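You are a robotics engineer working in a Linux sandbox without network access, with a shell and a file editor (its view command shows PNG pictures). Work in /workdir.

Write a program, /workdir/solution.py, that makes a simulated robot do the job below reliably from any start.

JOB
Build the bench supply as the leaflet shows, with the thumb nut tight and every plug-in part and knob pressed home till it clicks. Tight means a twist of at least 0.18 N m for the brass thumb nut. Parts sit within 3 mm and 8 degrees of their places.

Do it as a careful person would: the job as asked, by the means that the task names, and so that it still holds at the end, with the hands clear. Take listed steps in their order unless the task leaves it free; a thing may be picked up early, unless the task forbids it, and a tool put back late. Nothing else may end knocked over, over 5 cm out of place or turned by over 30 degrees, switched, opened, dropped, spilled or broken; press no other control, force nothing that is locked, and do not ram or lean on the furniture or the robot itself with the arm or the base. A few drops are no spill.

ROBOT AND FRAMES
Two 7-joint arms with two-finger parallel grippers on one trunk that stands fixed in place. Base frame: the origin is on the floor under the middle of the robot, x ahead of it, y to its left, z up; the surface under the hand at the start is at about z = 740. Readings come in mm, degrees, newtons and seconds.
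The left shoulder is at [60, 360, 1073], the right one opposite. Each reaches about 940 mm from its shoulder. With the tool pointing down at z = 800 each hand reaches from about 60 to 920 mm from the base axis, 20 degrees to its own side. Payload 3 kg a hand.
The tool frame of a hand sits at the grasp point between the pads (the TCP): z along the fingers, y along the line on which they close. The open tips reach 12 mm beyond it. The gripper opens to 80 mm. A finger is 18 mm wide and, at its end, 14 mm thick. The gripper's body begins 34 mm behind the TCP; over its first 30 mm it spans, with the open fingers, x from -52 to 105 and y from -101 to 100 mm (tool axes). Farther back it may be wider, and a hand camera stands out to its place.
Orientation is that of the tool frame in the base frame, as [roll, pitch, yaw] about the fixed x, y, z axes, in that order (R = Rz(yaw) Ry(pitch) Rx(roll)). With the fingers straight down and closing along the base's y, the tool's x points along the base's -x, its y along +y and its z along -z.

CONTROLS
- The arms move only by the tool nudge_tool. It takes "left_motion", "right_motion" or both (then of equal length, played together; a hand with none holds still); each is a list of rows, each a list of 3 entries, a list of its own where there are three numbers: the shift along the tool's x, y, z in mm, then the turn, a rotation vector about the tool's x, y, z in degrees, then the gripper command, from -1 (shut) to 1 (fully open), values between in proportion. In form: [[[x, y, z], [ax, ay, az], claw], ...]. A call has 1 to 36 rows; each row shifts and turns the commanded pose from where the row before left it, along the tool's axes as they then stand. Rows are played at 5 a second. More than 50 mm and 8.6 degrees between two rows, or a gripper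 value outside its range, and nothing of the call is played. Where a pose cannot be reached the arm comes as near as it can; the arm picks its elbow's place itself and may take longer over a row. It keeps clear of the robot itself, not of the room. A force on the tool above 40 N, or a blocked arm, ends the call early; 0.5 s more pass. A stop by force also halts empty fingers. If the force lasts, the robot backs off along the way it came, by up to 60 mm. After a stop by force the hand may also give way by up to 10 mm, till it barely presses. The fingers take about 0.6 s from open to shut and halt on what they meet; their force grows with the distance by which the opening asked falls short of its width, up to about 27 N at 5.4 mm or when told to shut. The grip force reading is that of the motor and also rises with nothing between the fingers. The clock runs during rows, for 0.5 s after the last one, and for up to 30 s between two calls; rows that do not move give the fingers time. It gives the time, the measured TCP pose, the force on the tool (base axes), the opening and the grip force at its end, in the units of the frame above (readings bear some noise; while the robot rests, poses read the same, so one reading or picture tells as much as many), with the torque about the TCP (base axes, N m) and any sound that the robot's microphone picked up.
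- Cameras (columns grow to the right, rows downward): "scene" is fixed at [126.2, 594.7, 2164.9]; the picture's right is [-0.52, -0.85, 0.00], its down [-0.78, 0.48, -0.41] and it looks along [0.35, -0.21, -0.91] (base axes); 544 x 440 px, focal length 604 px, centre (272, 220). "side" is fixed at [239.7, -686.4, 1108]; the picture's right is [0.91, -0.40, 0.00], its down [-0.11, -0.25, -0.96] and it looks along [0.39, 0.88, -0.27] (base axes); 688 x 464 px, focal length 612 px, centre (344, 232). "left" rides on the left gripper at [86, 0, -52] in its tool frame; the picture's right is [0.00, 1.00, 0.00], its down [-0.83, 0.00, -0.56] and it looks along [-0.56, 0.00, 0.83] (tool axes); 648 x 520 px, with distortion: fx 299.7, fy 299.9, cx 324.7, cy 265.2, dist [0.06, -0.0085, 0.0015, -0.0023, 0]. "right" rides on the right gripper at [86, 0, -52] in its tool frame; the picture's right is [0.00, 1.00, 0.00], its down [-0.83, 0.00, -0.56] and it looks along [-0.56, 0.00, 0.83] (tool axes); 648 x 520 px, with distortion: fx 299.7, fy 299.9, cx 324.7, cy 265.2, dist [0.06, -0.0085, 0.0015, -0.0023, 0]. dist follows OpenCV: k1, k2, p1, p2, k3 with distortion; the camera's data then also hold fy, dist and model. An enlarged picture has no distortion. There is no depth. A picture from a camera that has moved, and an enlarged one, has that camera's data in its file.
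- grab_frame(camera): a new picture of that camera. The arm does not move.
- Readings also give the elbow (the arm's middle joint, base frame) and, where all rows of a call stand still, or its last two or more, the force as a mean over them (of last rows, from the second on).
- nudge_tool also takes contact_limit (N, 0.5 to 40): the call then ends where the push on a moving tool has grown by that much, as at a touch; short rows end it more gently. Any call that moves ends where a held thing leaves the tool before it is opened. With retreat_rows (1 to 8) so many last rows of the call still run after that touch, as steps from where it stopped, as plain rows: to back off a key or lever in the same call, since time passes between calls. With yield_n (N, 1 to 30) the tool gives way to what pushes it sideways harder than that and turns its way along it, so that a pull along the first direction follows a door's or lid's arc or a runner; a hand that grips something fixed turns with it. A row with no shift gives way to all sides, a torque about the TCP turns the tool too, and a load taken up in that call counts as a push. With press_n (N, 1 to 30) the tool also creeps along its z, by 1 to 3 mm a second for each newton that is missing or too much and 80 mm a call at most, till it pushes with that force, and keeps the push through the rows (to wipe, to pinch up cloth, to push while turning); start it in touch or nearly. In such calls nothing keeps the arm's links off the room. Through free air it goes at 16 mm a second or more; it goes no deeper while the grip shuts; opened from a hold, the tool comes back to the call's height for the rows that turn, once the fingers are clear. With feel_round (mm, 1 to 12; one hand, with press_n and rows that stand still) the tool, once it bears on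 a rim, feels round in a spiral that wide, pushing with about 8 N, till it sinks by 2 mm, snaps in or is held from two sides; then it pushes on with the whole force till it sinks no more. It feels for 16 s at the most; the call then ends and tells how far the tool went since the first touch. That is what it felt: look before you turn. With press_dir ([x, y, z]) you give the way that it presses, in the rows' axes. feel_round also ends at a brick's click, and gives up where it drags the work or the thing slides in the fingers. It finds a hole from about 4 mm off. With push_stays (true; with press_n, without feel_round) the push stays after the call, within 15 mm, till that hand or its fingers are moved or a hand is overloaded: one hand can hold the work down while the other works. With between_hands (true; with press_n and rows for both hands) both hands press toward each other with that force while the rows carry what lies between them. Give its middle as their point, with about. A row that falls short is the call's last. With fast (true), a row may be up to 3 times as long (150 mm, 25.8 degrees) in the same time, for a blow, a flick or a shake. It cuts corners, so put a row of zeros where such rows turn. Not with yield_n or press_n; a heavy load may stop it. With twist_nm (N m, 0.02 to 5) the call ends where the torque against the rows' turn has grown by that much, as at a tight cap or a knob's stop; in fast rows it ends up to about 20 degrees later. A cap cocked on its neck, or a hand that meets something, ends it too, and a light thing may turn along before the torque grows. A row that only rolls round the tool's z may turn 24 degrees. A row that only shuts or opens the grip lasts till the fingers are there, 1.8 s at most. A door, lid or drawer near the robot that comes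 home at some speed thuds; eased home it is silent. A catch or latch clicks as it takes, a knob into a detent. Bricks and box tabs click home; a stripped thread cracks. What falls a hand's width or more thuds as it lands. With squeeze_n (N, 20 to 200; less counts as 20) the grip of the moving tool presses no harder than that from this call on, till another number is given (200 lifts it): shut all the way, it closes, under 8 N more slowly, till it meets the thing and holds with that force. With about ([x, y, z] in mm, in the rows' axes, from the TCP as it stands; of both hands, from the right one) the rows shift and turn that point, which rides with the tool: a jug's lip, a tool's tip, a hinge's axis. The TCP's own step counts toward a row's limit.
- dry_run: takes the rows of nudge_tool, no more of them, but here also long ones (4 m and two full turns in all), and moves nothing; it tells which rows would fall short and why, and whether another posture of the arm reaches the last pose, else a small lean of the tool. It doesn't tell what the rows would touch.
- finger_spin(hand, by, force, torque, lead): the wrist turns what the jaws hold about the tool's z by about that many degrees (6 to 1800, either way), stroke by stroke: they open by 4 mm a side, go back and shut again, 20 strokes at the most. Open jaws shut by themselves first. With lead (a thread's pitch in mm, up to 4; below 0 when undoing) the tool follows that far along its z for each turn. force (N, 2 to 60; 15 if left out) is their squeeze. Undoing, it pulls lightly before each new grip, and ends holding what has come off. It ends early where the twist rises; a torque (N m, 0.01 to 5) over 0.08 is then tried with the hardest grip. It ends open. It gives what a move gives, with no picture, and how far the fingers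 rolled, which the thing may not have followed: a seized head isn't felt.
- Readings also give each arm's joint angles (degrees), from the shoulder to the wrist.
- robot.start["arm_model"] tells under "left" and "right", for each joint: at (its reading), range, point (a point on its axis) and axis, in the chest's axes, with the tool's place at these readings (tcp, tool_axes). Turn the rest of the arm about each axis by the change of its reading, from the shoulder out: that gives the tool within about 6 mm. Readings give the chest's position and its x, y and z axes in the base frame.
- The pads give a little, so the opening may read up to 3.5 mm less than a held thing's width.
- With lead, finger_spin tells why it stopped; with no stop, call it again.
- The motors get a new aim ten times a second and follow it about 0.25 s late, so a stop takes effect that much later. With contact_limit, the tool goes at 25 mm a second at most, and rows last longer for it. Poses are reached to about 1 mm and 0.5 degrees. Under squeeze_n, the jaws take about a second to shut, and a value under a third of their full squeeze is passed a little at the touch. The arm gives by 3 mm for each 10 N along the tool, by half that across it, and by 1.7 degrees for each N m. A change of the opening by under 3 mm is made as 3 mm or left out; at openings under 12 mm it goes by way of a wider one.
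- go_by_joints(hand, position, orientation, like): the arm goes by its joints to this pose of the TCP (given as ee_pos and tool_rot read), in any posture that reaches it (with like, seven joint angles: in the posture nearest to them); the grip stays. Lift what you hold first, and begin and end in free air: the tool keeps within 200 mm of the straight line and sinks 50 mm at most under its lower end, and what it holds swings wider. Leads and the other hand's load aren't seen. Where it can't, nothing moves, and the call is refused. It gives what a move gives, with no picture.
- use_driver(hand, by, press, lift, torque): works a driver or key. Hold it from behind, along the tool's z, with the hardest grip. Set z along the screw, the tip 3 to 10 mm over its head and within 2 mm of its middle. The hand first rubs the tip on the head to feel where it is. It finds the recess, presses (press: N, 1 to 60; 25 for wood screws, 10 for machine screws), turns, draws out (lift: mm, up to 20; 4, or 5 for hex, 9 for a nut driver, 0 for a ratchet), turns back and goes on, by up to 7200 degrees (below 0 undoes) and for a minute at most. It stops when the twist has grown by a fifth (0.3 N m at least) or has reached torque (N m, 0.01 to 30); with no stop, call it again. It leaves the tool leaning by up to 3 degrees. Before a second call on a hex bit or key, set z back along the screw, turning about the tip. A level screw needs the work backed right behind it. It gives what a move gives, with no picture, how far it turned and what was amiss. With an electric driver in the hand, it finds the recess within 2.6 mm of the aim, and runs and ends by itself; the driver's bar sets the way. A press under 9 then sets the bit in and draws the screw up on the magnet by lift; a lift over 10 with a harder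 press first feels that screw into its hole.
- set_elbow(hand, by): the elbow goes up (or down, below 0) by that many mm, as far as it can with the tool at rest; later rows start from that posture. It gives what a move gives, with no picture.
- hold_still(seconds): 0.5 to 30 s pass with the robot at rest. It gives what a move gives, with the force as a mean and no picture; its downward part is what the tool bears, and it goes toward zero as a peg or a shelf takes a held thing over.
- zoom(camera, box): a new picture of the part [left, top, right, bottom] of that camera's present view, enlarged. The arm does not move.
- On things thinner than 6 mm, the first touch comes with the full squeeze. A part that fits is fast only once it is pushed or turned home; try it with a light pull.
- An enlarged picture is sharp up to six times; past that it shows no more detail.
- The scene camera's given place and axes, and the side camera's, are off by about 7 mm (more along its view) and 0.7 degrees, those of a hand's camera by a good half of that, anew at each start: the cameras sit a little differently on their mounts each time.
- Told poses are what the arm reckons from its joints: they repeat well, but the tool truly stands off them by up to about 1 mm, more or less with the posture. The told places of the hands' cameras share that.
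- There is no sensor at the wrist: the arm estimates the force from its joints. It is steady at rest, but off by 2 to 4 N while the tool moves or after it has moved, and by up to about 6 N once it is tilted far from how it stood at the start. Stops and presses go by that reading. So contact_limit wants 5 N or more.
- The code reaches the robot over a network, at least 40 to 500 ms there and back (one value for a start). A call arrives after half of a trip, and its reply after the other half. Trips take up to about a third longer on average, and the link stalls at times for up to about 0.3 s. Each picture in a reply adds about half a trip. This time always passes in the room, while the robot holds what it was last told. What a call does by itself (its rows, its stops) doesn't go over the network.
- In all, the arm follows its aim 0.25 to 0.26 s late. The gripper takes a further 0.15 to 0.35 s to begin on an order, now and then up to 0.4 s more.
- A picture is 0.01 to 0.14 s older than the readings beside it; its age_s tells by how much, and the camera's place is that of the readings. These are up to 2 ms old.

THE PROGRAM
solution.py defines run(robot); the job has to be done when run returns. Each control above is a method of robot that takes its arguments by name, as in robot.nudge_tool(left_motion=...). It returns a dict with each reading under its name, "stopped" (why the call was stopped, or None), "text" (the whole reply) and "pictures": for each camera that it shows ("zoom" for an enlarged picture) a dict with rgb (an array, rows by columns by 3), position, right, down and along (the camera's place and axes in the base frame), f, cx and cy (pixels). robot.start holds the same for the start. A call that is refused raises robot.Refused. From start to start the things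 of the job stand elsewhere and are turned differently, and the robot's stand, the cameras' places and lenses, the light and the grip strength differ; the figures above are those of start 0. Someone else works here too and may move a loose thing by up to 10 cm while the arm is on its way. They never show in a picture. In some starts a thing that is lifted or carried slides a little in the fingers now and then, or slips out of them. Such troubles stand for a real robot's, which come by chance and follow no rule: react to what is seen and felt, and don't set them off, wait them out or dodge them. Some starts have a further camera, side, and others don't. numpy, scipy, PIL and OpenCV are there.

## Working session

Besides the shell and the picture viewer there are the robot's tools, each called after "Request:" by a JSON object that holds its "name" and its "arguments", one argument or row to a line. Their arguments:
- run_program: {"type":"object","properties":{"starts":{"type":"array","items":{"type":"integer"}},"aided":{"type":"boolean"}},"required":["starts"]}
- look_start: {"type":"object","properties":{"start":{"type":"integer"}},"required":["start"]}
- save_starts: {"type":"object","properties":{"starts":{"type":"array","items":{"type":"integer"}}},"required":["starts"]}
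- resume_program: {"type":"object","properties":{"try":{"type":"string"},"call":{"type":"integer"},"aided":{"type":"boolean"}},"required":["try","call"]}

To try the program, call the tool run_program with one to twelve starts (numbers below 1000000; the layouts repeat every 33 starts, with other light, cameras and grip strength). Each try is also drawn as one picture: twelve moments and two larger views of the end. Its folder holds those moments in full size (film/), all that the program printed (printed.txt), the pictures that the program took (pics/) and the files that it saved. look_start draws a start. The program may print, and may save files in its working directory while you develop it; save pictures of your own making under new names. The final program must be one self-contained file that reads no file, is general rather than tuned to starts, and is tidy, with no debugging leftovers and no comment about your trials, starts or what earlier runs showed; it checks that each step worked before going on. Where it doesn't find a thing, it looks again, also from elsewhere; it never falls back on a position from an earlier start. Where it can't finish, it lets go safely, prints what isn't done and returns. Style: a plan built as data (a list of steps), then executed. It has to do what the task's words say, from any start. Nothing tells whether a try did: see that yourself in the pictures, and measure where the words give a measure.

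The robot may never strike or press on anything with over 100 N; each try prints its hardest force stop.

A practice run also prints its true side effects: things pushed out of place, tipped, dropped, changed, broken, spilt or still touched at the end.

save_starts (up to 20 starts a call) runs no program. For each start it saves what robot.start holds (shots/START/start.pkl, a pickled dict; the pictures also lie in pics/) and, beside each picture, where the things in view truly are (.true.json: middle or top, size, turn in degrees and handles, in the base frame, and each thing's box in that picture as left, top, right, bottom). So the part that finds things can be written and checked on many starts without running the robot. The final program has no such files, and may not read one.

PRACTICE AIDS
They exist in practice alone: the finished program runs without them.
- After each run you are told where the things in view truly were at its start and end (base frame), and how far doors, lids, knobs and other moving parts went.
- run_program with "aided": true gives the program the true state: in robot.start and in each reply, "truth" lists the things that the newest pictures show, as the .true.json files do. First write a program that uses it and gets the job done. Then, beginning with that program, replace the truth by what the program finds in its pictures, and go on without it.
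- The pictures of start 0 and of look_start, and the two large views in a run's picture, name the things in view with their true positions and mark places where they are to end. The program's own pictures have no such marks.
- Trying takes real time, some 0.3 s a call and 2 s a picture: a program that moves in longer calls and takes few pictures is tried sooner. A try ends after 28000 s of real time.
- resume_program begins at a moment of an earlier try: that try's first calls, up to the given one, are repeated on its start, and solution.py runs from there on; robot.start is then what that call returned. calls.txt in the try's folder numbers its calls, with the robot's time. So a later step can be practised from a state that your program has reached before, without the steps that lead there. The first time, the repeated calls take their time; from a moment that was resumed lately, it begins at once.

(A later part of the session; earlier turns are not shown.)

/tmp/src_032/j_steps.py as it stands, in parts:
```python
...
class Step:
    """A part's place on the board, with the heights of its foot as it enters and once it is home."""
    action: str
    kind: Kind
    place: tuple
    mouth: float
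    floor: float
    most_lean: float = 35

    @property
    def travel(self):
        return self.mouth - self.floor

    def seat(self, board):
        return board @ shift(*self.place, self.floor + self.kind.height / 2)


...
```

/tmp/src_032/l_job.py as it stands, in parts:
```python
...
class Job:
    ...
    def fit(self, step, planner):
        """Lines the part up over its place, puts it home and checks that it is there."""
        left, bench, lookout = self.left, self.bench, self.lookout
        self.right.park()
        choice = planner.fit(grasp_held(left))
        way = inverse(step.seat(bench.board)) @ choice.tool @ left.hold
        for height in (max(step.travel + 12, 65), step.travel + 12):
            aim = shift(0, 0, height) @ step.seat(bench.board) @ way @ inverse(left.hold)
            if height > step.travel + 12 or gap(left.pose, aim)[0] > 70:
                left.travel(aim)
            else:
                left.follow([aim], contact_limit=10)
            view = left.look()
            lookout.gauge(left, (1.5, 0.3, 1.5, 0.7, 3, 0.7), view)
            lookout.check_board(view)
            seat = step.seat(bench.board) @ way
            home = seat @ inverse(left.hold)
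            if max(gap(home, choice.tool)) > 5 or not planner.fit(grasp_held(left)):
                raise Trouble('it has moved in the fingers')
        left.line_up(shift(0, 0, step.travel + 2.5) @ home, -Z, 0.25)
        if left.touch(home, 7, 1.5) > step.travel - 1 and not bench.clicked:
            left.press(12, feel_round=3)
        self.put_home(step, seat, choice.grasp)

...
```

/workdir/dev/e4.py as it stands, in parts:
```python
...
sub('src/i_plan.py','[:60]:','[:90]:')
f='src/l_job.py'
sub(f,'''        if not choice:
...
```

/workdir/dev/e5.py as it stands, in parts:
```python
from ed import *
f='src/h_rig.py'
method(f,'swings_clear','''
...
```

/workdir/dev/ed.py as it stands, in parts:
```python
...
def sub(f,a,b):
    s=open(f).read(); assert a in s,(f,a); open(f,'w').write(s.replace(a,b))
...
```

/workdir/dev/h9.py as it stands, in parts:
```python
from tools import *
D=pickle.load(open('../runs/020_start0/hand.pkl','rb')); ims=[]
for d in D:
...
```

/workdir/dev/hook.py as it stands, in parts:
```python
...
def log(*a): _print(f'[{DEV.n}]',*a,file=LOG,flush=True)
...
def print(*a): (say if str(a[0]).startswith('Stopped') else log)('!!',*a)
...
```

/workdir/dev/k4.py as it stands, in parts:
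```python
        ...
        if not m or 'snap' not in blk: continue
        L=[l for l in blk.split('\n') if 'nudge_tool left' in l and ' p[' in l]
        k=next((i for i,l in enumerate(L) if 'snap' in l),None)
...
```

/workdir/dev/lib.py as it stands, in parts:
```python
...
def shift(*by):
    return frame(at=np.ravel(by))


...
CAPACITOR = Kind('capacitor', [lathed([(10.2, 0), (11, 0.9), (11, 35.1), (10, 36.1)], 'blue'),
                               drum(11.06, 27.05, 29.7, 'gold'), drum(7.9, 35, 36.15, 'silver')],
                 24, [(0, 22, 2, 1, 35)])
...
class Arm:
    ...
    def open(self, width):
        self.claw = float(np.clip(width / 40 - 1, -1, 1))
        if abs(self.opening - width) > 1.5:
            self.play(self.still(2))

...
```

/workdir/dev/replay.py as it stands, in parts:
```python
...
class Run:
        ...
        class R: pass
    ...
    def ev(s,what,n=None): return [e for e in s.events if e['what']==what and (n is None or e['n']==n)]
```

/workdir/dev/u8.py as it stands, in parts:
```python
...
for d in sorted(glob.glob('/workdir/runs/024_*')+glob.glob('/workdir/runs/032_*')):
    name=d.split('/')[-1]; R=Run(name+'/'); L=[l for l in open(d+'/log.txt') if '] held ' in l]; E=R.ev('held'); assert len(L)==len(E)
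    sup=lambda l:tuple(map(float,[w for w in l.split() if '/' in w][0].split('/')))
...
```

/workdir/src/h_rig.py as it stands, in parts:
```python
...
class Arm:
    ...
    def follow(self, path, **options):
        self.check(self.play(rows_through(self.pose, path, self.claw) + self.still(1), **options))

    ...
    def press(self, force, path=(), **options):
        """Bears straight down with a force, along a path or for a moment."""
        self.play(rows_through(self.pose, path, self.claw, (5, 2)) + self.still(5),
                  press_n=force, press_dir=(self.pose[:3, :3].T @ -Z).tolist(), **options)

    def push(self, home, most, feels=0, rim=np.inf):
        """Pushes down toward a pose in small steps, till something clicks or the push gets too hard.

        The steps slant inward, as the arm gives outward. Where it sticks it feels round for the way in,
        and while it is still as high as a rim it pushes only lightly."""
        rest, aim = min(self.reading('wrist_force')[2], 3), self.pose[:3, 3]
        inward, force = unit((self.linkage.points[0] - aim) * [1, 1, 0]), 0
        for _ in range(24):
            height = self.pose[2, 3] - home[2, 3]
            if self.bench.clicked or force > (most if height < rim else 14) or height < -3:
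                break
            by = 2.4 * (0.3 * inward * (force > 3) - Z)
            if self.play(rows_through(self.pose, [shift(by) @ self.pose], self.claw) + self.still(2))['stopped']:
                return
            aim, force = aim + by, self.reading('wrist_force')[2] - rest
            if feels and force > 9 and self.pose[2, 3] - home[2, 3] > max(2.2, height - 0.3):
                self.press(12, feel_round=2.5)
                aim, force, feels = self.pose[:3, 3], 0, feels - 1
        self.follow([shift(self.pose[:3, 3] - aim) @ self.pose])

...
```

```bash
cd /workdir/dev; cat > v1.py <<'EOF'
from replay import *
import collections
C=collections.defaultdict(list)
for d in sorted(glob.glob('/workdir/runs/024_*')+glob.glob('/workdir/runs/032_*')):
    name=d.split('/')[-1]; R=Run(name+'/'); T=R.d['views'][-1]['truth']
    if name=='024_start5': print(T[8])
    ch=[t for t in T if 'chassis' in t['name']]
    out=[]
    for t in T:
        if t['name'] in ('blue capacitor','orange relay','red blade fuse','blue blade fuse'): out.append(t['tilt']); 
        C[(name[:3],t['name'])].append(t['tilt'])
    print(name,out)
for k,v in sorted(C.items()): print(k,np.bincount(np.minimum(np.int32(v),10)))
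EOF
python3 v1.py
```

```text
024_start13 [0, 0, 0, 0, 0, 1, 0, 0]
024_start14 [5, 2, 5, 0, 2, 2, 1, 0]
024_start16 [0, 0, 0, 0, 0, 3, 1, 3]
024_start17 [0, 4, 0, 0, 3, 1, 2, 0]
024_start20 [0, 0, 0, 0, 2, 1, 0, 1]
024_start22 [0, 0, 0, 0, 1, 5, 0, 2]
024_start4 [0, 0, 0, 0, 1, 2, 1, 1]
{'name': 'blue capacitor', 'centre': [560.0, 300.0, 786.0], 'size': [22.0, 22.0, 36.0], 'yaw': -7.0, 'tilt': 0, 'foot_top_z': [768.0, 805.0]}
024_start5 [0, 0, 0, 0, 3, 4, 2, 0]
024_start6 [0, 4, 0, 0, 0, 90, 88, 88]
024_start7 [2, 0, 0, 0, 1, 1, 1, 1]
024_start8 [0, 0, 1, 0, 0, 2, 1, 0]
024_start9 [0, 2, 3, 1, 3, 2, 1, 0]
032_start33 [3, 1, 0, 1, 0, 1, 0, 0]
032_start34 [0, 0, 2, 0, 2, 1, 0, 0]
032_start35 [0, 0, 0, 0, 2, 2, 1, 1]
032_start36 [4, 0, 2, 3, 5, 1, 1, 0]
032_start43 [1, 1, 4, 3, 0, 4, 0, 1]
032_start44 [0, 5, 0, 0, 3, 2, 0, 0]
032_start45 [4, 0, 1, 0, 1, 0, 1, 2]
032_start48 [1, 1, 0, 0, 1, 1, 1, 1]
032_start49 [0, 0, 0, 0, 1, 1, 1, 0]
032_start51 [0, 0, 2, 1, 1, 5, 3, 0]
032_start52 [0, 1, 1, 1, 4, 2, 0, 0]
032_start54 [0, 0, 0, 0, 0, 1, 1, 0]
('024', 'blue blade fuse') [6 3 1 1 0 0 0 0 0 0 1]
('024', 'blue capacitor') [38  2  3  1  2  2]
('024', 'brass thumb nut') [12]
('024', 'clamp disc') [12]
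('024', 'fan cassette') [12]
('024', 'finned regulator') [24]
('024', 'orange relay') [4 7 6 4 1 1 0 0 0 0 1]
('024', 'red blade fuse') [3 6 2 0 0 0 0 0 0 0 1]
('024', 'ring transformer') [12]
('024', 'square rectifier') [12]
('024', 'supply chassis') [12]
('032', 'blue blade fuse') [8 3 1]
('032', 'blue capacitor') [27 11  3  3  3  1]
('032', 'brass thumb nut') [12]
('032', 'clamp disc') [12]
('032', 'fan cassette') [12]
('032', 'finned regulator') [24]
('032', 'orange relay') [ 4 10  5  1  2  2]
('032', 'red blade fuse') [5 6 0 1]
('032', 'ring transformer') [12]
('032', 'square rectifier') [12]
('032', 'supply chassis') [12]
```

```bash
cd /workdir/dev; grep -E 'home (capac|relay).*tilt [0-9.]+/[5-9]' ../runs/032*/log.txt ../runs/024*/log.txt | sed 's#../runs/##; s#/log.txt##' | cut -c1-150; cat > v2.py <<'EOF'
from replay import *
import sys
for name,k,nm in (('032_start44',0,'blue capacitor'),('032_start36',0,'blue capacitor'),('032_start51',0,'orange relay'),('032_start43',0,'blue capacitor')):
    R=Run(name+'/'); E=[e for e in R.ev('home') if e['kind'] in nm]
    for e in E:
        ser=[]
        for v in R.d['views']:
            if v['n']>=e['n']:
                c=[t for t in v['truth'] if t['name']==nm and np.linalg.norm(np.array(t['centre'])-e['seat'][:3,3])<8]
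                if c: ser.append(c[0]['tilt'])
        print(name,nm,e['n'],''.join(str(min(9,int(t))) for t in ser))
EOF
python3 v2.py
```

```text
032_start36:[544] home capacitor True 0.66 [-0.  -0.1 -0.2  0.2 -0.2 -0.7] err[ 0.9 -0.7 -0.7] tilt 0.1/5
032_start36:[670] home relay True 0.92 [ 0.3  1.   1.1 -3.3 -0.8 -0.7] err[ 1.9  0.2 -0.9] tilt 0.2/6
032_start43:[755] home relay False 0.99 [-0.2  1.8  1.7 -1.5 -0.8  0.4] err[ 1.2  1.3 -1.3] tilt 0.1/5
032_start44:[389] home capacitor True 0.69 [ 1.5  1.7  0.5 -2.6  0.6  0.1] err[ 1.4 -0.2 -2.2] tilt 0.4/7
032_start45:[625] home capacitor True 0.94 [-0.7  1.2  1.5 -4.5 -3.  -0.1] err[ 1.4  0.4 -1. ] tilt 0.0/5
032_start51:[618] home relay True 0.96 [-0.   1.2  0.7 -2.6 -0.9 -0.7] err[ 2.  -0.2 -0.8] tilt 0.2/5
024_start14:[470] home capacitor True 0.64 [-0.6  0.1 -0.2  0.2 -2.8 -0.2] err[ 1.6  0.2 -0.6] tilt 0.1/6
024_start14:[693] home capacitor True 0.72 [-0.2 -0.3 -0.4  1.1 -1.4  0. ] err[ 1.2 -0.7 -0.8] tilt 0.1/5
024_start16:[693] home relay True 0.94 [ 0.1  1.   1.  -3.9 -0.6  0.3] err[ 1.   0.3 -0.6] tilt 0.1/6
024_start17:[668] home capacitor True 0.65 [ 0.3 -0.1 -0.5  0.1  0.5  0.4] err[ 1.  -0.6 -0.9] tilt 0.2/5
024_start22:[671] home relay True 0.94 [ 0.1  1.1  1.2 -2.6  0.1 -1. ] err[ 1.5  0.1 -1.7] tilt 0.2/5
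024_start5:[696] home relay True 0.91 [-0.3  0.5 -0.8 -0.  -1.3 -0.5] err[ 1.3 -0.5 -1. ] tilt 0.2/5
032_start44 blue capacitor 389 77777777777777777777766666666666666666666666666666666666666666666666655555555555555555555555555555555555555555555555555555555555555555555555555555555
032_start44 blue capacitor 502 00000000000000000000000000000000000000000000000000000000000000000000000000000000000000000000000000000000000000000000000000000000
032_start44 blue capacitor 568 00000000000000000000000000000000000000000000000000000000000000000000000000000000000000000000000000000000000000000000
032_start44 blue capacitor 613 00000000000000000000000000000000000000000000000000000000000000000000000000000000000000000000000000000000000
032_start36 blue capacitor 406 44444444444444444444444444444444444444444444433333333333333333333333333333333333333333333333333333333333333333333333333333333333333333333333333333333
032_start36 blue capacitor 475 00000000000000000000000000000000000000000000000000000000000000000000000000000000000000000000000000000000000000000000000000000000000000000
032_start36 blue capacitor 544 55555555555544444444444444444444444444444444444444444444444444444444444444444444444444444444444444444444444444444444444444444
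032_start36 blue capacitor 609 22222222222222222222222222222222222222222222222222222222222222222222222222222222222222222222222222222222222222222
032_start51 orange relay 618 5555555555555555555555555555555555555555555555555555555555555555555555555555555555
032_start51 orange relay 669 1111111111111111111111111111111111111111111111111111111111111111111111111
032_start43 blue capacitor 413 44444444444444444444444444444444444444444444444444444444444444444444444444444444444444444444444444444444444444444444444444444444444444444444444444444444444444333
032_start43 blue capacitor 481 22222222222222222222222222222222222222222222222222222222222222222221111111111111111111111111111111111111111111111111111111111111111111111111111111111
032_start43 blue capacitor 591 44444444444444444444444444444444444444444444444444444444444444444444444444444444444444444444444444444444444444444444444444
032_start43 blue capacitor 678 1111111111111111111111111111111111111111111111111111111111111111111111111111111111111111111111111111111111
```

```bash
cd /workdir; f(){ awk -v a=$2 -v b=$3 '{n=substr($1,2)+0} n>=a && n<=b' runs/$1/log.txt | sed -e 's/nudge_tool left//; s/stopped in row.*/STOP/; s/  */ /g; s/ q o/ o/; s/press_dir[^]]*]//' | cut -c1-150; echo; }; f 032_start44 376 389;  f 032_start36 530 544; f 032_start45 606 625; f 032_start36 657 670;  f 032_start44 492 502
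```

```text
[376] held capacitor 0.55/0.95 moved [-0.8 -0.1 0.7 0.2 -0.2 -0.1] err[-0.5 0.9 3.1] tilt 0.5/3 0.1s
[376] board [615.3 344.8 766.5] yaw -89.9 0.81
[377] n2 {'contact_limit': 10} t844 p[608.7 418.6 823.6] r[179.4 32.5 149. ] F[-1.3 0.8 0.4] o20.7 g41.5 head pan, tilt: [24.8, 48.4]
[378] held capacitor 0.50/0.95 moved [-0.3 -0. 0.2 0.1 -0.1 -0. ] err[-0.7 0.8 2.5] tilt 0.1/4 0.1s
[378] board [615.3 344.8 766.6] yaw -90.0 0.76
[379] n2 t846 p[608.3 419.7 815.4] r[179.6 31.9 149.1] F[-0.4 -0.1 -0.4] o20.7 g41.8 head pan, tilt: [24.8, 48.4]
[380] n8 {'contact_limit': 7} t849 p[608.5 419.6 808.4] r[179.6 32.5 149.5] F[ 0.8 0.3 -0.7] o20.7 g42.2 STOP
[381] n3 t850 p[608.5 419.6 808.4] r[179.6 32.5 149.4] F[-0.6 0.3 4.6] o20.7 g41.7 head pan, tilt: [24.8, 48.4]
[382] n3 t852 p[608.3 419.5 808.3] r[179.4 32.7 149.3] F[1.1 1.2 8. ] o20.7 g42.1 head pan, tilt: [24.8, 48.4]
[383] n3 t853 p[608.4 419.7 807.6] r[179.4 32.9 149.3] F[-0.1 -0.3 11.2] o20.7 g41.6 head pan, tilt: [24.8, 48.4]
[384] n3 t855 p[608.3 419.7 807.1] r[179.3 33. 149.2] F[ 0.8 -0.1 15.9] o20.7 g42.1 head pan, tilt: [24.8, 48.4]
[385] n3 t856 p[608.3 419.7 805.1] r[179.3 33. 149.2] F[ 2.1 -0.4 17.1] o20.7 g41.9 head pan, tilt: [24.8, 48.4] | heard: snap
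[386] n2 t857 p[608.6 419.7 805.1] r[179.6 32.5 149.4] F[0.3 1.1 0.7] o20.7 g41.7 head pan, tilt: [24.8, 48.4]
[387] n2 t859 p[608.6 419.7 805.1] r[179.6 32.5 149.4] F[-0.5 1.3 0.4] o27.7 g0.1 head pan, tilt: [24.8, 48.4]
[388] n4 {'contact_limit': 15} t862 p[587.9 432.5 843.5] r[179.6 32.5 149.4] F[-0.2 -0.1 -1.6] o27.7 g0.1 head pan, tilt: [24.8, 48.4]
[389] home capacitor True 0.69 [ 1.5 1.7 0.5 -2.6 0.6 0.1] err[ 1.4 -0.2 -2.2] tilt 0.4/7
[389] == pick capacitor real 1676s
[389] plan pick NONE 0.6s
[389] snatch left askew w32 lean12 c2.6 at [743.2 383.2 768.2] g[1.8 8.1 1.9] 10.5s

[530] n2 t1019 p[614.6 286.5 813.6] r[-179.9 -4. 134.5] F[-0.6 1.1 0.1] o21.1 g30.1 
[531] n2 t1020 p[613.5 286.8 811.5] r[-179.9 -4. 134. ] F[0.1 0. 0.3] o21.1 g29.7 
[532] n2 t1020 p[613.6 285.8 812.9] r[-179.9 -4. 134. ] F[-0.7 -0.2 -0.2] o21.1 g30.0 
[533] n2 t1022 p[613.8 286.7 812. ] r[-179.9 -4. 134.5] F[-0.7 0.2 0.4] o21.1 g30.5 
[534] n8 {'contact_limit': 7} t1023 p[613.8 286.1 807.8] r[179.8 -3.9 134.2] F[ 0.3 -0.7 0.3] o21.1 g30.1 STOP
[535] n3 t1024 p[613.8 286.1 807.8] r[179.9 -3.9 134.2] F[-2.6 -1.9 5.6] o21.1 g30.4 
[536] n3 t1026 p[613.8 286.1 807.7] r[179.8 -3.9 134.3] F[-3.5 0.1 9.8] o21.1 g29.5 
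[537] n5 {'press_n': 12, ', 'feel_round': 2.5} t1034 p[614.4 287.1 805.2] r[-179.4 -4. 134. ] F[-0.9 -0.6 0.6] o21.1 g30.0 STOP
[538] n3 t1035 p[614.4 287. 805.2] r[-179.4 -4. 134. ] F[-3. 0.6 6.8] o21.1 g29.9 
[539] n3 t1037 p[614.5 287. 805.1] r[-179.4 -4. 133.9] F[-4.8 0.8 11.3] o21.1 g29.7 
[540] n5 {'press_n': 12, ', 'feel_round': 2.5} t1047 p[611.6 288. 802.1] r[178.6 -3. 133.9] F[-1. -0.5 0.7] o21.1 g29.8 STOP
[541] n2 t1048 p[611.6 288. 802.1] r[178.6 -3. 133.9] F[-0.4 0.2 0.1] o21.1 g30.1 
[542] n2 t1049 p[611.6 288. 802.1] r[178.6 -3. 133.9] F[-0.6 0.4 0.1] o28.1 g0.0 
[543] n4 {'contact_limit': 15} t1052 p[613.1 285.4 847.2] r[178.6 -3. 133.9] F[ 0.4 0.4 -0.8] o28.1 g0.1 
[544] home capacitor True 0.66 [-0. -0.1 -0.2 0.2 -0.2 -0.7] err[ 0.9 -0.7 -0.7] tilt 0.1/5
[544] == pick capacitor real 2242s
[544] plan pick left side w22 lean2 c8.9 at [601.9 676.4 767.5] g[-0. 4.3 9.9] 0.3s

[606] n2 t1182 p[613.7 187.9 811.4] r[179.9 0. 137.1] F[-1.3 -2. 1.7] o21.2 g23.6 
[607] n2 t1183 p[613.3 186.8 811.3] r[179.9 0. 137.1] F[-1. -2. 1.6] o21.2 g23.1 
[608] n2 t1184 p[613.6 187.4 811.2] r[179.7 -0.1 137.6] F[-1.4 -1.2 2. ] o21.2 g23.4 
[609] n8 {'contact_limit': 7} t1186 p[613.5 187.2 806.3] r[179.7 -0.1 137.1] F[-1.1 -0.9 1.8] o21.2 g23.5 STOP
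[610] n3 t1188 p[613.5 187.2 806.3] r[179.7 -0.1 137.1] F[-2.7 -0.3 6.1] o21.2 g23.5 
[611] n3 t1189 p[613.4 187.2 806.2] r[179.6 0.1 137.1] F[-2. -0.6 9.6] o21.2 g23.6 
[612] n3 t1190 p[613.6 187.2 805.5] r[179.6 0.1 137.1] F[-3.8 0.1 14.1] o21.2 g23.0 
[613] n3 t1191 p[613.5 187.2 805.2] r[179.5 0.3 137. ] F[-3.3 -0.3 16.6] o21.2 g22.7 
[614] n5 {'press_n': 12, ', 'feel_round': 2.5} t1198 p[611.7 187.7 804.1] r[178.3 1.2 136.9] F[-1.1 -1.7 1.5] o21.2 g23.2 STOP
[615] n3 t1199 p[611.7 187.7 804.1] r[178.3 1.2 136.9] F[-2.5 -0.8 5.4] o21.2 g22.9 
[616] n3 t1200 p[611.7 187.7 804.1] r[178.2 1.3 136.9] F[-2.2 -1.1 10.9] o21.2 g22.7 
[617] n5 {'press_n': 12, ', 'feel_round': 2.5} t1207 p[609.9 188. 803.5] r[176.8 2.2 136.2] F[-0.9 -2.4 -0.1] o21.2 g23.4 STOP
[618] n3 t1208 p[609.9 188.1 803.5] r[176.9 2.2 136.2] F[-3. -1.1 4.3] o21.2 g23.3 
[619] n3 t1209 p[609.9 188.1 803.5] r[176.9 2.2 136.3] F[-5.7 -0.2 10.8] o21.2 g22.9 
[620] n3 t1211 p[610. 188. 803.5] r[176.9 2.2 136.3] F[-7.2 0.5 14.9] o21.2 g22.6 
[621] n3 t1212 p[610.8 187.8 801.2] r[176.8 2.4 136.3] F[-4.4 -0.5 14.8] o21.2 g22.7 heard: snap
[622] n2 t1213 p[610.9 187.8 801.1] r[176.9 2.3 136.3] F[-2.1 -1.3 2.6] o21.2 g23.2 
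[623] n2 t1214 p[611.1 187.8 801.2] r[177.2 2.1 136.3] F[-1.1 -1.6 0.4] o28.2 g0.0 
[624] n4 {'contact_limit': 15} t1217 p[609. 187.6 845.6] r[177.2 2.1 136.3] F[-1.4 -0.9 0.6] o28.2 g0.0 
[625] home capacitor True 0.94 [-0.7 1.2 1.5 -4.5 -3. -0.1] err[ 1.4 0.4 -1. ] tilt 0.0/5
[625] == pick capacitor real 2268s
[625] plan pick left side w22 lean13 c9.7 at [820.5 504. 756.1] g[-0. 4.2 11. ] 1.0s

[657] n3 t1247 p[608.1 169.1 800.6] r[-179.8 3.4 179.8] F[-1.8 1.8 5.3] o19.6 g29.9 
[658] n3 t1248 p[608.1 169.2 800.6] r[-179.8 3.5 179.8] F[-1.7 1.7 10.8] o19.6 g30.1 
[659] n5 {'press_n': 12, ', 'feel_round': 2.5} t1255 p[607. 169.1 800.1] r[-179.7 5.6 -179.9] F[ 0.2 -0.3 1.5] o19.6 g29.7 STOP
[660] n3 t1256 p[607. 169.1 800.1] r[-179.7 5.6 -179.9] F[-1.5 0.8 5.5] o19.6 g29.5 
[661] n3 t1257 p[607. 169.1 800. ] r[-179.6 5.6 -179.9] F[-1. 0.7 10.9] o19.6 g30.0 
[662] n3 t1258 p[607. 169.1 800. ] r[-179.6 5.7 -179.9] F[-2.7 1.4 15.4] o19.6 g30.0 
[663] n3 t1259 p[606.9 169.1 800. ] r[-179.6 5.9 -179.9] F[-2.3 1.2 18.9] o19.6 g30.0 
[664] n3 t1261 p[606.8 169.1 799.9] r[-179.5 6.2 -180. ] F[-2.7 1.2 23.9] o19.6 g29.7 
[665] n3 t1262 p[607. 169.1 798.1] r[-179.4 6.2 -179.9] F[-1.9 1.3 25.3] o19.6 g30.5 
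[666] n3 t1263 p[607.1 169.2 798.1] r[-179.3 6.2 -179.9] F[-2.3 1.3 30.6] o19.6 g30.4 
[667] n2 t1264 p[607.3 169.1 798.1] r[-179.6 5.7 -179.9] F[ 0.6 -0.1 0.7] o19.6 g29.9 heard: snap
[668] n2 t1265 p[607.2 169.1 798.1] r[-179.6 5.7 -179.9] F[0.1 0.4 0.6] o26.6 g0.1 
[669] n4 {'contact_limit': 15} t1268 p[602.9 170. 842.3] r[-179.6 5.7 -179.9] F[ 0.2 1.4 -0.9] o26.6 g0.1 
[670] home relay True 0.92 [ 0.3 1. 1.1 -3.3 -0.8 -0.7] err[ 1.9 0.2 -0.9] tilt 0.2/6
[670] == pick relay real 2717s
[670] plan pick right side w26 lean4 c3.1 at [704. -79.2 769.8] g[-8.3 0. -9.9] 7.4s

[492] n2 t1106 p[612.4 377.9 809.3] r[179.8 -0.8 135.9] F[-0.2 0.9 0. ] o20.7 g42.3 head pan, tilt: [24.8, 48.4]
[493] n8 {'contact_limit': 7} t1108 p[612.6 377.6 805.4] r[179.9 -0.5 135.9] F[0.6 0.1 0.9] o20.7 g42.2 STOP
[494] n3 t1109 p[612.6 377.6 805.4] r[179.9 -0.5 135.9] F[-1.4 0.2 5.8] o20.7 g41.8 head pan, tilt: [24.8, 48.4]
[495] n3 t1110 p[612.6 377.5 804.6] r[179.8 -0.4 135.9] F[-1.5 0.6 10.2] o20.7 g41.8 head pan, tilt: [24.8, 48.4]
[496] n3 t1112 p[612.6 377.8 804.1] r[179.6 -0.2 135.9] F[ 1.1 0.2 11.4] o20.7 g42.2 head pan, tilt: [24.8, 48.4]
[497] n3 t1113 p[612.5 377.8 803.2] r[179.6 -0.2 135.9] F[-0.6 0.5 15. ] o20.7 g41.7 head pan, tilt: [24.8, 48.4]
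[498] n3 t1115 p[612.3 377.6 800.7] r[179.5 -0.1 135.9] F[ 2. 1.7 14.6] o20.7 g41.6 head pan, tilt: [24.8, 48.4] | heard: snap
[499] n2 t1116 p[612.5 377.6 800.6] r[179.8 -0.4 135.9] F[0.7 0.8 1.2] o20.7 g42.1 head pan, tilt: [24.8, 48.4]
[500] n2 t1118 p[611.6 377.5 800.6] r[179.8 -0.5 136.4] F[1. 0.4 0.9] o27.9 g0.0 head pan, tilt: [24.8, 48.4]
[501] n4 {'contact_limit': 15} t1121 p[611.9 377.7 845.6] r[179.8 -0.5 136.4] F[ 0.1 0. -1. ] o27.9 g0.2 head pan, tilt: [24.8, 48.4]
[502] home capacitor True 0.91 [-0.9 -0. 1.6 0.3 0.2 0.2] err[-0.9 1.2 -2.4] tilt 0.2/0
[502] == pick capacitor real 2058s
[502] plan pick left other w36 lean15 c9.8 at [783.6 717.6 770. ] g[ 0. 10.6 -0. ] 0.8s
```

```bash
cd /workdir; cat > dev/v3.py <<'EOF'
import glob,re,sys,numpy as np,collections
from scipy.spatial.transform import Rotation as Ro
rows=[]
for f in sorted(sum((glob.glob(f'/workdir/runs/{r}_*/log.txt') for r in sys.argv[1:]),[])):
    cur=None
    for l in open(f):
        if '== fit' in l: cur=dict(feel=0,R=[],top=0,t0=None,P=[],snap=None)
        if cur is None: continue
        m=re.search(r' p\[(.*?)\] r\[(.*?)\] F\[(.*?)\].* o([\d.]+)',l)
        if m and ' left ' in l:
            p,r,F=[np.array(m.group(k).split(),float) for k in (1,2,3)]; R=Ro.from_euler('xyz',r,degrees=True)
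            if "'contact_limit': 7" in l and not cur['R']: cur['R'].append(R); cur['P'].append(p)
            cur['feel']+='feel_round' in l
            if 'heard: snap' in l and cur['R']: cur['snap']=(np.degrees((R*cur['R'][0].inv()).magnitude()),np.linalg.norm((p-cur['P'][0])[:2]),float(m.group(4))<2)
        m=re.search(r'held .* tilt [\d.]+/(\d+)',l)
        if m and not cur['R']: cur['t0']=int(m.group(1))
        m=re.search(r'\] home (capacitor|relay|red fuse|blue fuse) \w+ ([\d.]+) .*tilt [\d.]+/(\d+)',l)
        if m and cur['R'] and cur['snap']:
            rows.append((m.group(1)[-4:],int(m.group(3)),round(np.degrees(np.arccos(-cur['R'][0].as_matrix()[2,2]))),cur['feel'],cur['t0'],round(cur['snap'][0],1),round(cur['snap'][1],1),cur['snap'][2],float(m.group(2)),f.split('/')[-2][-7:])); cur=None
print('kind tilt lean feels tilt_before handturn handshift bytop support')
for r in sorted(rows,key=lambda r:-r[1])[:24]: print(*r)
for k in ('itor','elay','fuse'):
  for name,sel in (('feel0',lambda r:r[3]==0),('feel1',lambda r:r[3]==1),('feel2+',lambda r:r[3]>=2),('lean>20',lambda r:r[2]>20),('bytop',lambda r:r[7])):
    v=[r[1] for r in rows if r[0]==k and sel(r)]
    if v: print(k,name,np.bincount(v),end='; ')
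  print()
EOF
python3 dev/v3.py 024 032
```

```text
kind tilt lean feels tilt_before handturn handshift bytop support
itor 7 33 0 4 0.6 0.2 False 0.69 start44
itor 6 0 2 0 4.9 2.7 False 0.64 start14
elay 6 2 2 2 3.5 1.8 False 0.94 start16
elay 6 1 2 1 4.5 2.3 False 0.92 start36
itor 5 1 2 0 2.1 1.8 False 0.72 start14
itor 5 0 2 0 1.0 2.5 False 0.65 start17
elay 5 1 2 2 3.9 2.4 False 0.94 start22
elay 5 2 1 2 3.1 2.6 False 0.91 _start5
itor 5 4 2 0 1.5 2.9 False 0.66 start36
elay 5 2 2 1 3.7 1.7 False 0.99 start43
itor 5 0 2 0 3.9 2.8 False 0.94 start45
elay 5 2 2 2 4.5 1.8 False 0.96 start51
elay 4 2 2 2 2.5 1.1 False 0.99 start17
elay 4 2 1 2 2.4 1.6 False 0.95 _start5
itor 4 1 2 0 3.0 2.6 False 0.9 _start6
itor 4 33 0 2 0.7 0.4 False 0.78 _start9
itor 4 0 2 1 3.6 1.9 False 0.51 start33
itor 4 0 3 0 4.0 2.1 False 0.93 start36
itor 4 0 2 0 3.1 2.5 False 0.88 start43
itor 4 1 2 1 4.3 2.2 False 0.92 start43
elay 4 2 2 2 4.2 3.7 False 0.9 start52
fuse 3 16 2 1 3.8 7.5 True 0.95 start16
elay 3 3 0 3 0.7 0.1 False 0.99 _start9
elay 3 12 0 3 0.7 0.3 False 0.99 start35
itor feel0 [57 17  3  0  1  0  0  1]; itor feel1 [0 0 2]; itor feel2+ [1 0 3 0 5 4 1]; itor lean>20 [0 0 0 0 1 0 0 1]; 
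elay feel0 [ 5 16 10  2]; elay feel1 [0 0 0 0 1 1]; elay feel2+ [0 1 2 1 2 3 2]; elay lean>20 [1 1 0 1]; 
fuse feel0 [ 6 28  2]; fuse feel1 [0 0 1]; fuse feel2+ [0 5 2 2]; fuse bytop [0 0 0 1]; 
```

```bash
cd /workdir; python3 - <<'EOF'
import sys; sys.path.insert(0,'dev')
from ed import *
sub('src/h_rig.py','''    def push(self, home, most, feels=0, rim=np.inf):''','''    def feel(self, radius, leeway):
        """Feels round for the way in, and undoes the lean and the drift that this leaves.

        Where the load has sunk in, the hand may stay aside by leeway."""
        before = self.pose
        self.press(12, feel_round=radius)
        x, y, z = (self.pose - before)[:3, 3]
        kept = min(1, leeway / (np.hypot(x, y) + 0.01)) if z < -1.8 else 0
        self.follow([shift(kept * x, kept * y, z) @ before])

    def push(self, home, most, feels=0, rim=np.inf):''')
sub('src/h_rig.py','''                self.press(12, feel_round=2.5)
''','''                self.feel(2.5, 1.0)
''')
sub('src/l_job.py','''            left.press(12, feel_round=3)
''','''            left.feel(3, 3.0)
''')
for u in ('-72','-32','8','48'): sub('src/j_steps.py',f"Step('press', CAPACITOR, ({u}, -2), 7, 0),",f"Step('press', CAPACITOR, ({u}, -2), 7, 0, 20),")
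sub('src/j_steps.py','''    """A part's place on the board, with the heights of its foot as it enters and once it is home."""''','''    """A part's place on the board, with the heights of its foot as it enters and once it is home.

    most_lean is how far the fingers may slant as they put it there."""''')
EOF
python3 build.py; grep -c "feel_round': 3" runs/032*/log.txt | tr '\n' ' '; echo; grep -h -B3 -A3 "feel_round': 3" runs/032_start{33,43,52}/log.txt | sed -e 's/nudge_tool left//; s/stopped in row.*/STOP/; s/  */ /g; s/ q o/ o/; s/press_dir[^]]*]//' | cut -c1-130 | head -40
```

```text
runs/032_start33/log.txt:1 runs/032_start34/log.txt:0 runs/032_start35/log.txt:0 runs/032_start36/log.txt:1 runs/032_start43/log.txt:1 runs/032_start44/log.txt:0 runs/032_start45/log.txt:1 runs/032_start48/log.txt:0 runs/032_start49/log.txt:1 runs/032_start51/log.txt:1 runs/032_start52/log.txt:0 runs/032_start54/log.txt:0 
[631] n2 t1188 p[613.3 197.4 810.8] r[179.8 -0.3 135.9] F[-1.5 -1. -1.2] o20.8 g39.5 
[632] n2 t1188 p[612.5 196.9 812.8] r[179.8 -0.3 136.4] F[-1.4 0. -0.6] o20.8 g40.3 
[633] n9 {'contact_limit': 7} t1190 p[612.5 197.1 807.8] r[179.8 -0.3 136.4] F[-1.8 0.2 1.3] o20.8 g39.8 STOP
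[634] n5 {'press_n': 12, ', 'feel_round': 3} t1198 p[612.6 195.2 804.3] r[177.9 0.4 135.6] F[-0.7 1.6 1.3] o21.0 g40.2 STOP
[635] n3 t1199 p[612.6 195.2 804.3] r[177.9 0.4 135.6] F[-2.1 2.1 5.1] o21.0 g40.2 
[636] n3 t1200 p[612.6 195.2 804.3] r[177.9 0.5 135.6] F[-3. 1.1 11. ] o21.0 g39.6 
[637] n5 {'press_n': 12, ', 'feel_round': 2.5} t1206 p[611. 195.9 803.8] r[177.1 1.2 135.8] F[0.4 0.3 1.9] o21.0 g40.3 STOP
--
[1073] n2 t2058 p[549.6 304.9 806.5] r[ 179.7 0. -179.6] F[ 2.4 0.1 -2.4] o21.2 g29.9 
[1074] n2 t2059 p[550. 305. 807.5] r[ 179.9 -0.5 -179.6] F[ 2.7 0.3 -2.5] o21.2 g29.9 
[1075] n9 {'contact_limit': 7} t2061 p[549.9 305. 803.1] r[ 179.9 -0.4 -179.6] F[ 3.3 1.7 -0.7] o21.2 g30.0 STOP
[1076] n5 {'press_n': 12, ', 'feel_round': 3} t2064 p[549.5 305.2 797.7] r[-180. -0.3 -180. ] F[1.2 0.5 2.6] o21.2 g29.6 STOP
[1077] n3 t2065 p[549.7 305.2 797.6] r[-180. -0.3 -180. ] F[0.7 0.6 5.9] o21.2 g29.5 
[1078] n3 t2066 p[549.7 305.2 797.6] r[-180. -0.3 -180. ] F[-1.8 0.8 10.7] o21.2 g30.1 
[1079] n3 t2068 p[549.6 305.2 797.5] r[-179.9 0. -180. ] F[ 0.6 1. 14. ] o21.2 g30.3 
```

```bash
cd /workdir; ls; ls src dev runs 2>/dev/null | head -100
```

```text
build.py
dev
mk.py
pics
runs
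shots
solution.py
src
start0
dev:
a.txt
b.txt
base.py
bias.py
board_par.json
calL.npy
calR.npy
calib.py
cases.pkl
collect1.py
colours.pkl
e1.py
e2.py
e3.py
e4.py
e5.py
ed.py
exp_hand.py
exp_nut.py
exp_nut2.py
exp_press.py
f1.py
f2.py
f3.py
f4.py
f5.py
f6.py
f7.py
f8.py
g1.py
g2.py
h10.py
h9.py
hard.txt
hard1.txt
hard2.txt
hook.py
j1.py
k1.py
k2.py
k3.py
k4.py
k5.py
k6.py
lg.sh
lib.py
lint.py
meas.py
meas_board.py
mont.py
mounts.pkl
mounts2.pkl
plan2.py
plan_test.py
poses0.pkl
pt.py
reach.py
refit.py
replay.py
room_overlay.py
s1.py
s2.py
s3.py
s4.py
s5.py
s6.py
s7.py
slips.py
slips2.py
solution_014.py
surv.py
t.py
tools.py
tr.sh
u1.py
u2.py
u3.py
u4.py
u5.py
u6.py
u7.py
u8.py
u9.py
v1.py
v2.py
v3.py
world0.pkl
world6.pkl
x_far.py
x_prec.py

runs:
002_start1
003_start0
004_start0
005_start0
006_start0
007_start0
007_start1
```

```bash
cd /workdir; cat src/d_arm.py
```

```text
# ---------------------------------------------------------------- arms

class Linkage:
    """An arm's kinematics, to foresee what it reaches and in which posture."""

    def __init__(self, model, chest):
        self.zero = np.array(model['at'], float)
        self.low, self.high = np.array(model['range'], float).T
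        self.points = carry(chest, model['point'])
        self.axes = unit(model['axis']) @ chest[:3, :3].T
        self.tool = chest @ frame(Rotation.from_matrix(np.transpose(model['tool_axes'])).as_matrix(),
                                  model['tcp'])

    def forward(self, joints):
        """The tool's pose, and a point and the axis of each joint."""
        moved, points, axes = np.eye(4), [], []
        for point, axis, by in zip(self.points, self.axes, joints - self.zero):
            points.append(moved[:3, :3] @ point + moved[:3, 3])
            axes.append(moved[:3, :3] @ axis)
            joint = turn(axis, by)
            joint[:3, 3] = point - joint[:3, :3] @ point
            moved = moved @ joint
        return moved @ self.tool, np.array(points), np.array(axes)

    def slack(self, joints):
        return np.minimum(joints - self.low, self.high - joints)

    def descend(self, goal, joints, ease=0.6):
        """Joint angles for a pose, near the given ones; ease draws the elbow up and off the limits."""
        joints = np.array(joints, float)
        low, high = np.minimum(self.low + 4, joints), np.maximum(self.high - 4, joints)
        for _ in range(60):
            pose, points, axes = self.forward(joints)
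            spin = cv2.Rodrigues(goal[:3, :3] @ pose[:3, :3].T)[0].ravel()
            miss = np.r_[(goal[:3, 3] - pose[:3, 3]) / 300, spin]
            jacobian = np.vstack([np.cross(axes, pose[:3, 3] - points).T / 300, axes.T])
            spread = jacobian.T @ np.linalg.inv(jacobian @ jacobian.T + 1e-3 * np.eye(6))
            wish = np.maximum(self.low + 20 - joints, 0) - np.maximum(joints - self.high + 20, 0)
            wish[2] -= 0.25 * joints[2]
            free = np.linalg.svd(jacobian)[2][-1]
            step = np.degrees(spread @ miss) + ease * free * (free @ wish)
            step *= min(1, 20 / (abs(step).max() + 1e-9))
            before, joints = joints, np.clip(joints + step, low, high)
            if abs(joints - before).max() < 0.08:
                break
        return joints if np.linalg.norm(miss) < 0.005 else None

    def solve(self, goal, near=None):
        """The most comfortable posture for a pose, or None if it is out of reach."""
        if near is not None:
            return self.descend(goal, near)
        wrist = goal[:3, 3] - 210 * goal[:3, 2] - self.points[0]
        if np.linalg.norm(wrist) > 830:
            return None
        bearing = np.degrees(np.arctan2(wrist[1], wrist[0])) * self.axes[0, 2]
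        seed = np.array([bearing, 10, 0, 120, 0, 50, 0.0])
        pose, _, axes = self.forward(seed)
        roll = (heading(goal) - heading(pose)) * np.sign(axes[6, 2])
        rolls = [r for r in roll + 360 * np.arange(-2, 3) if self.low[6] - 50 < r < self.high[6] + 50]
        found = [self.descend(goal, np.r_[seed[:6], np.clip(r, self.low[6] + 8, self.high[6] - 8)])
                 for r in rolls]
        return min((q for q in found if q is not None), key=self.strain, default=None)

    def strain(self, joints):
        """How near a posture comes to the limits, the stretch and a low elbow; 0 is easy."""
        cramp = np.maximum(1 - self.slack(joints) / 22, 0).sum()
        return cramp + max(68 - joints[3], 0) / 28 + max(abs(joints[2]) - 30, 0) / 40
```

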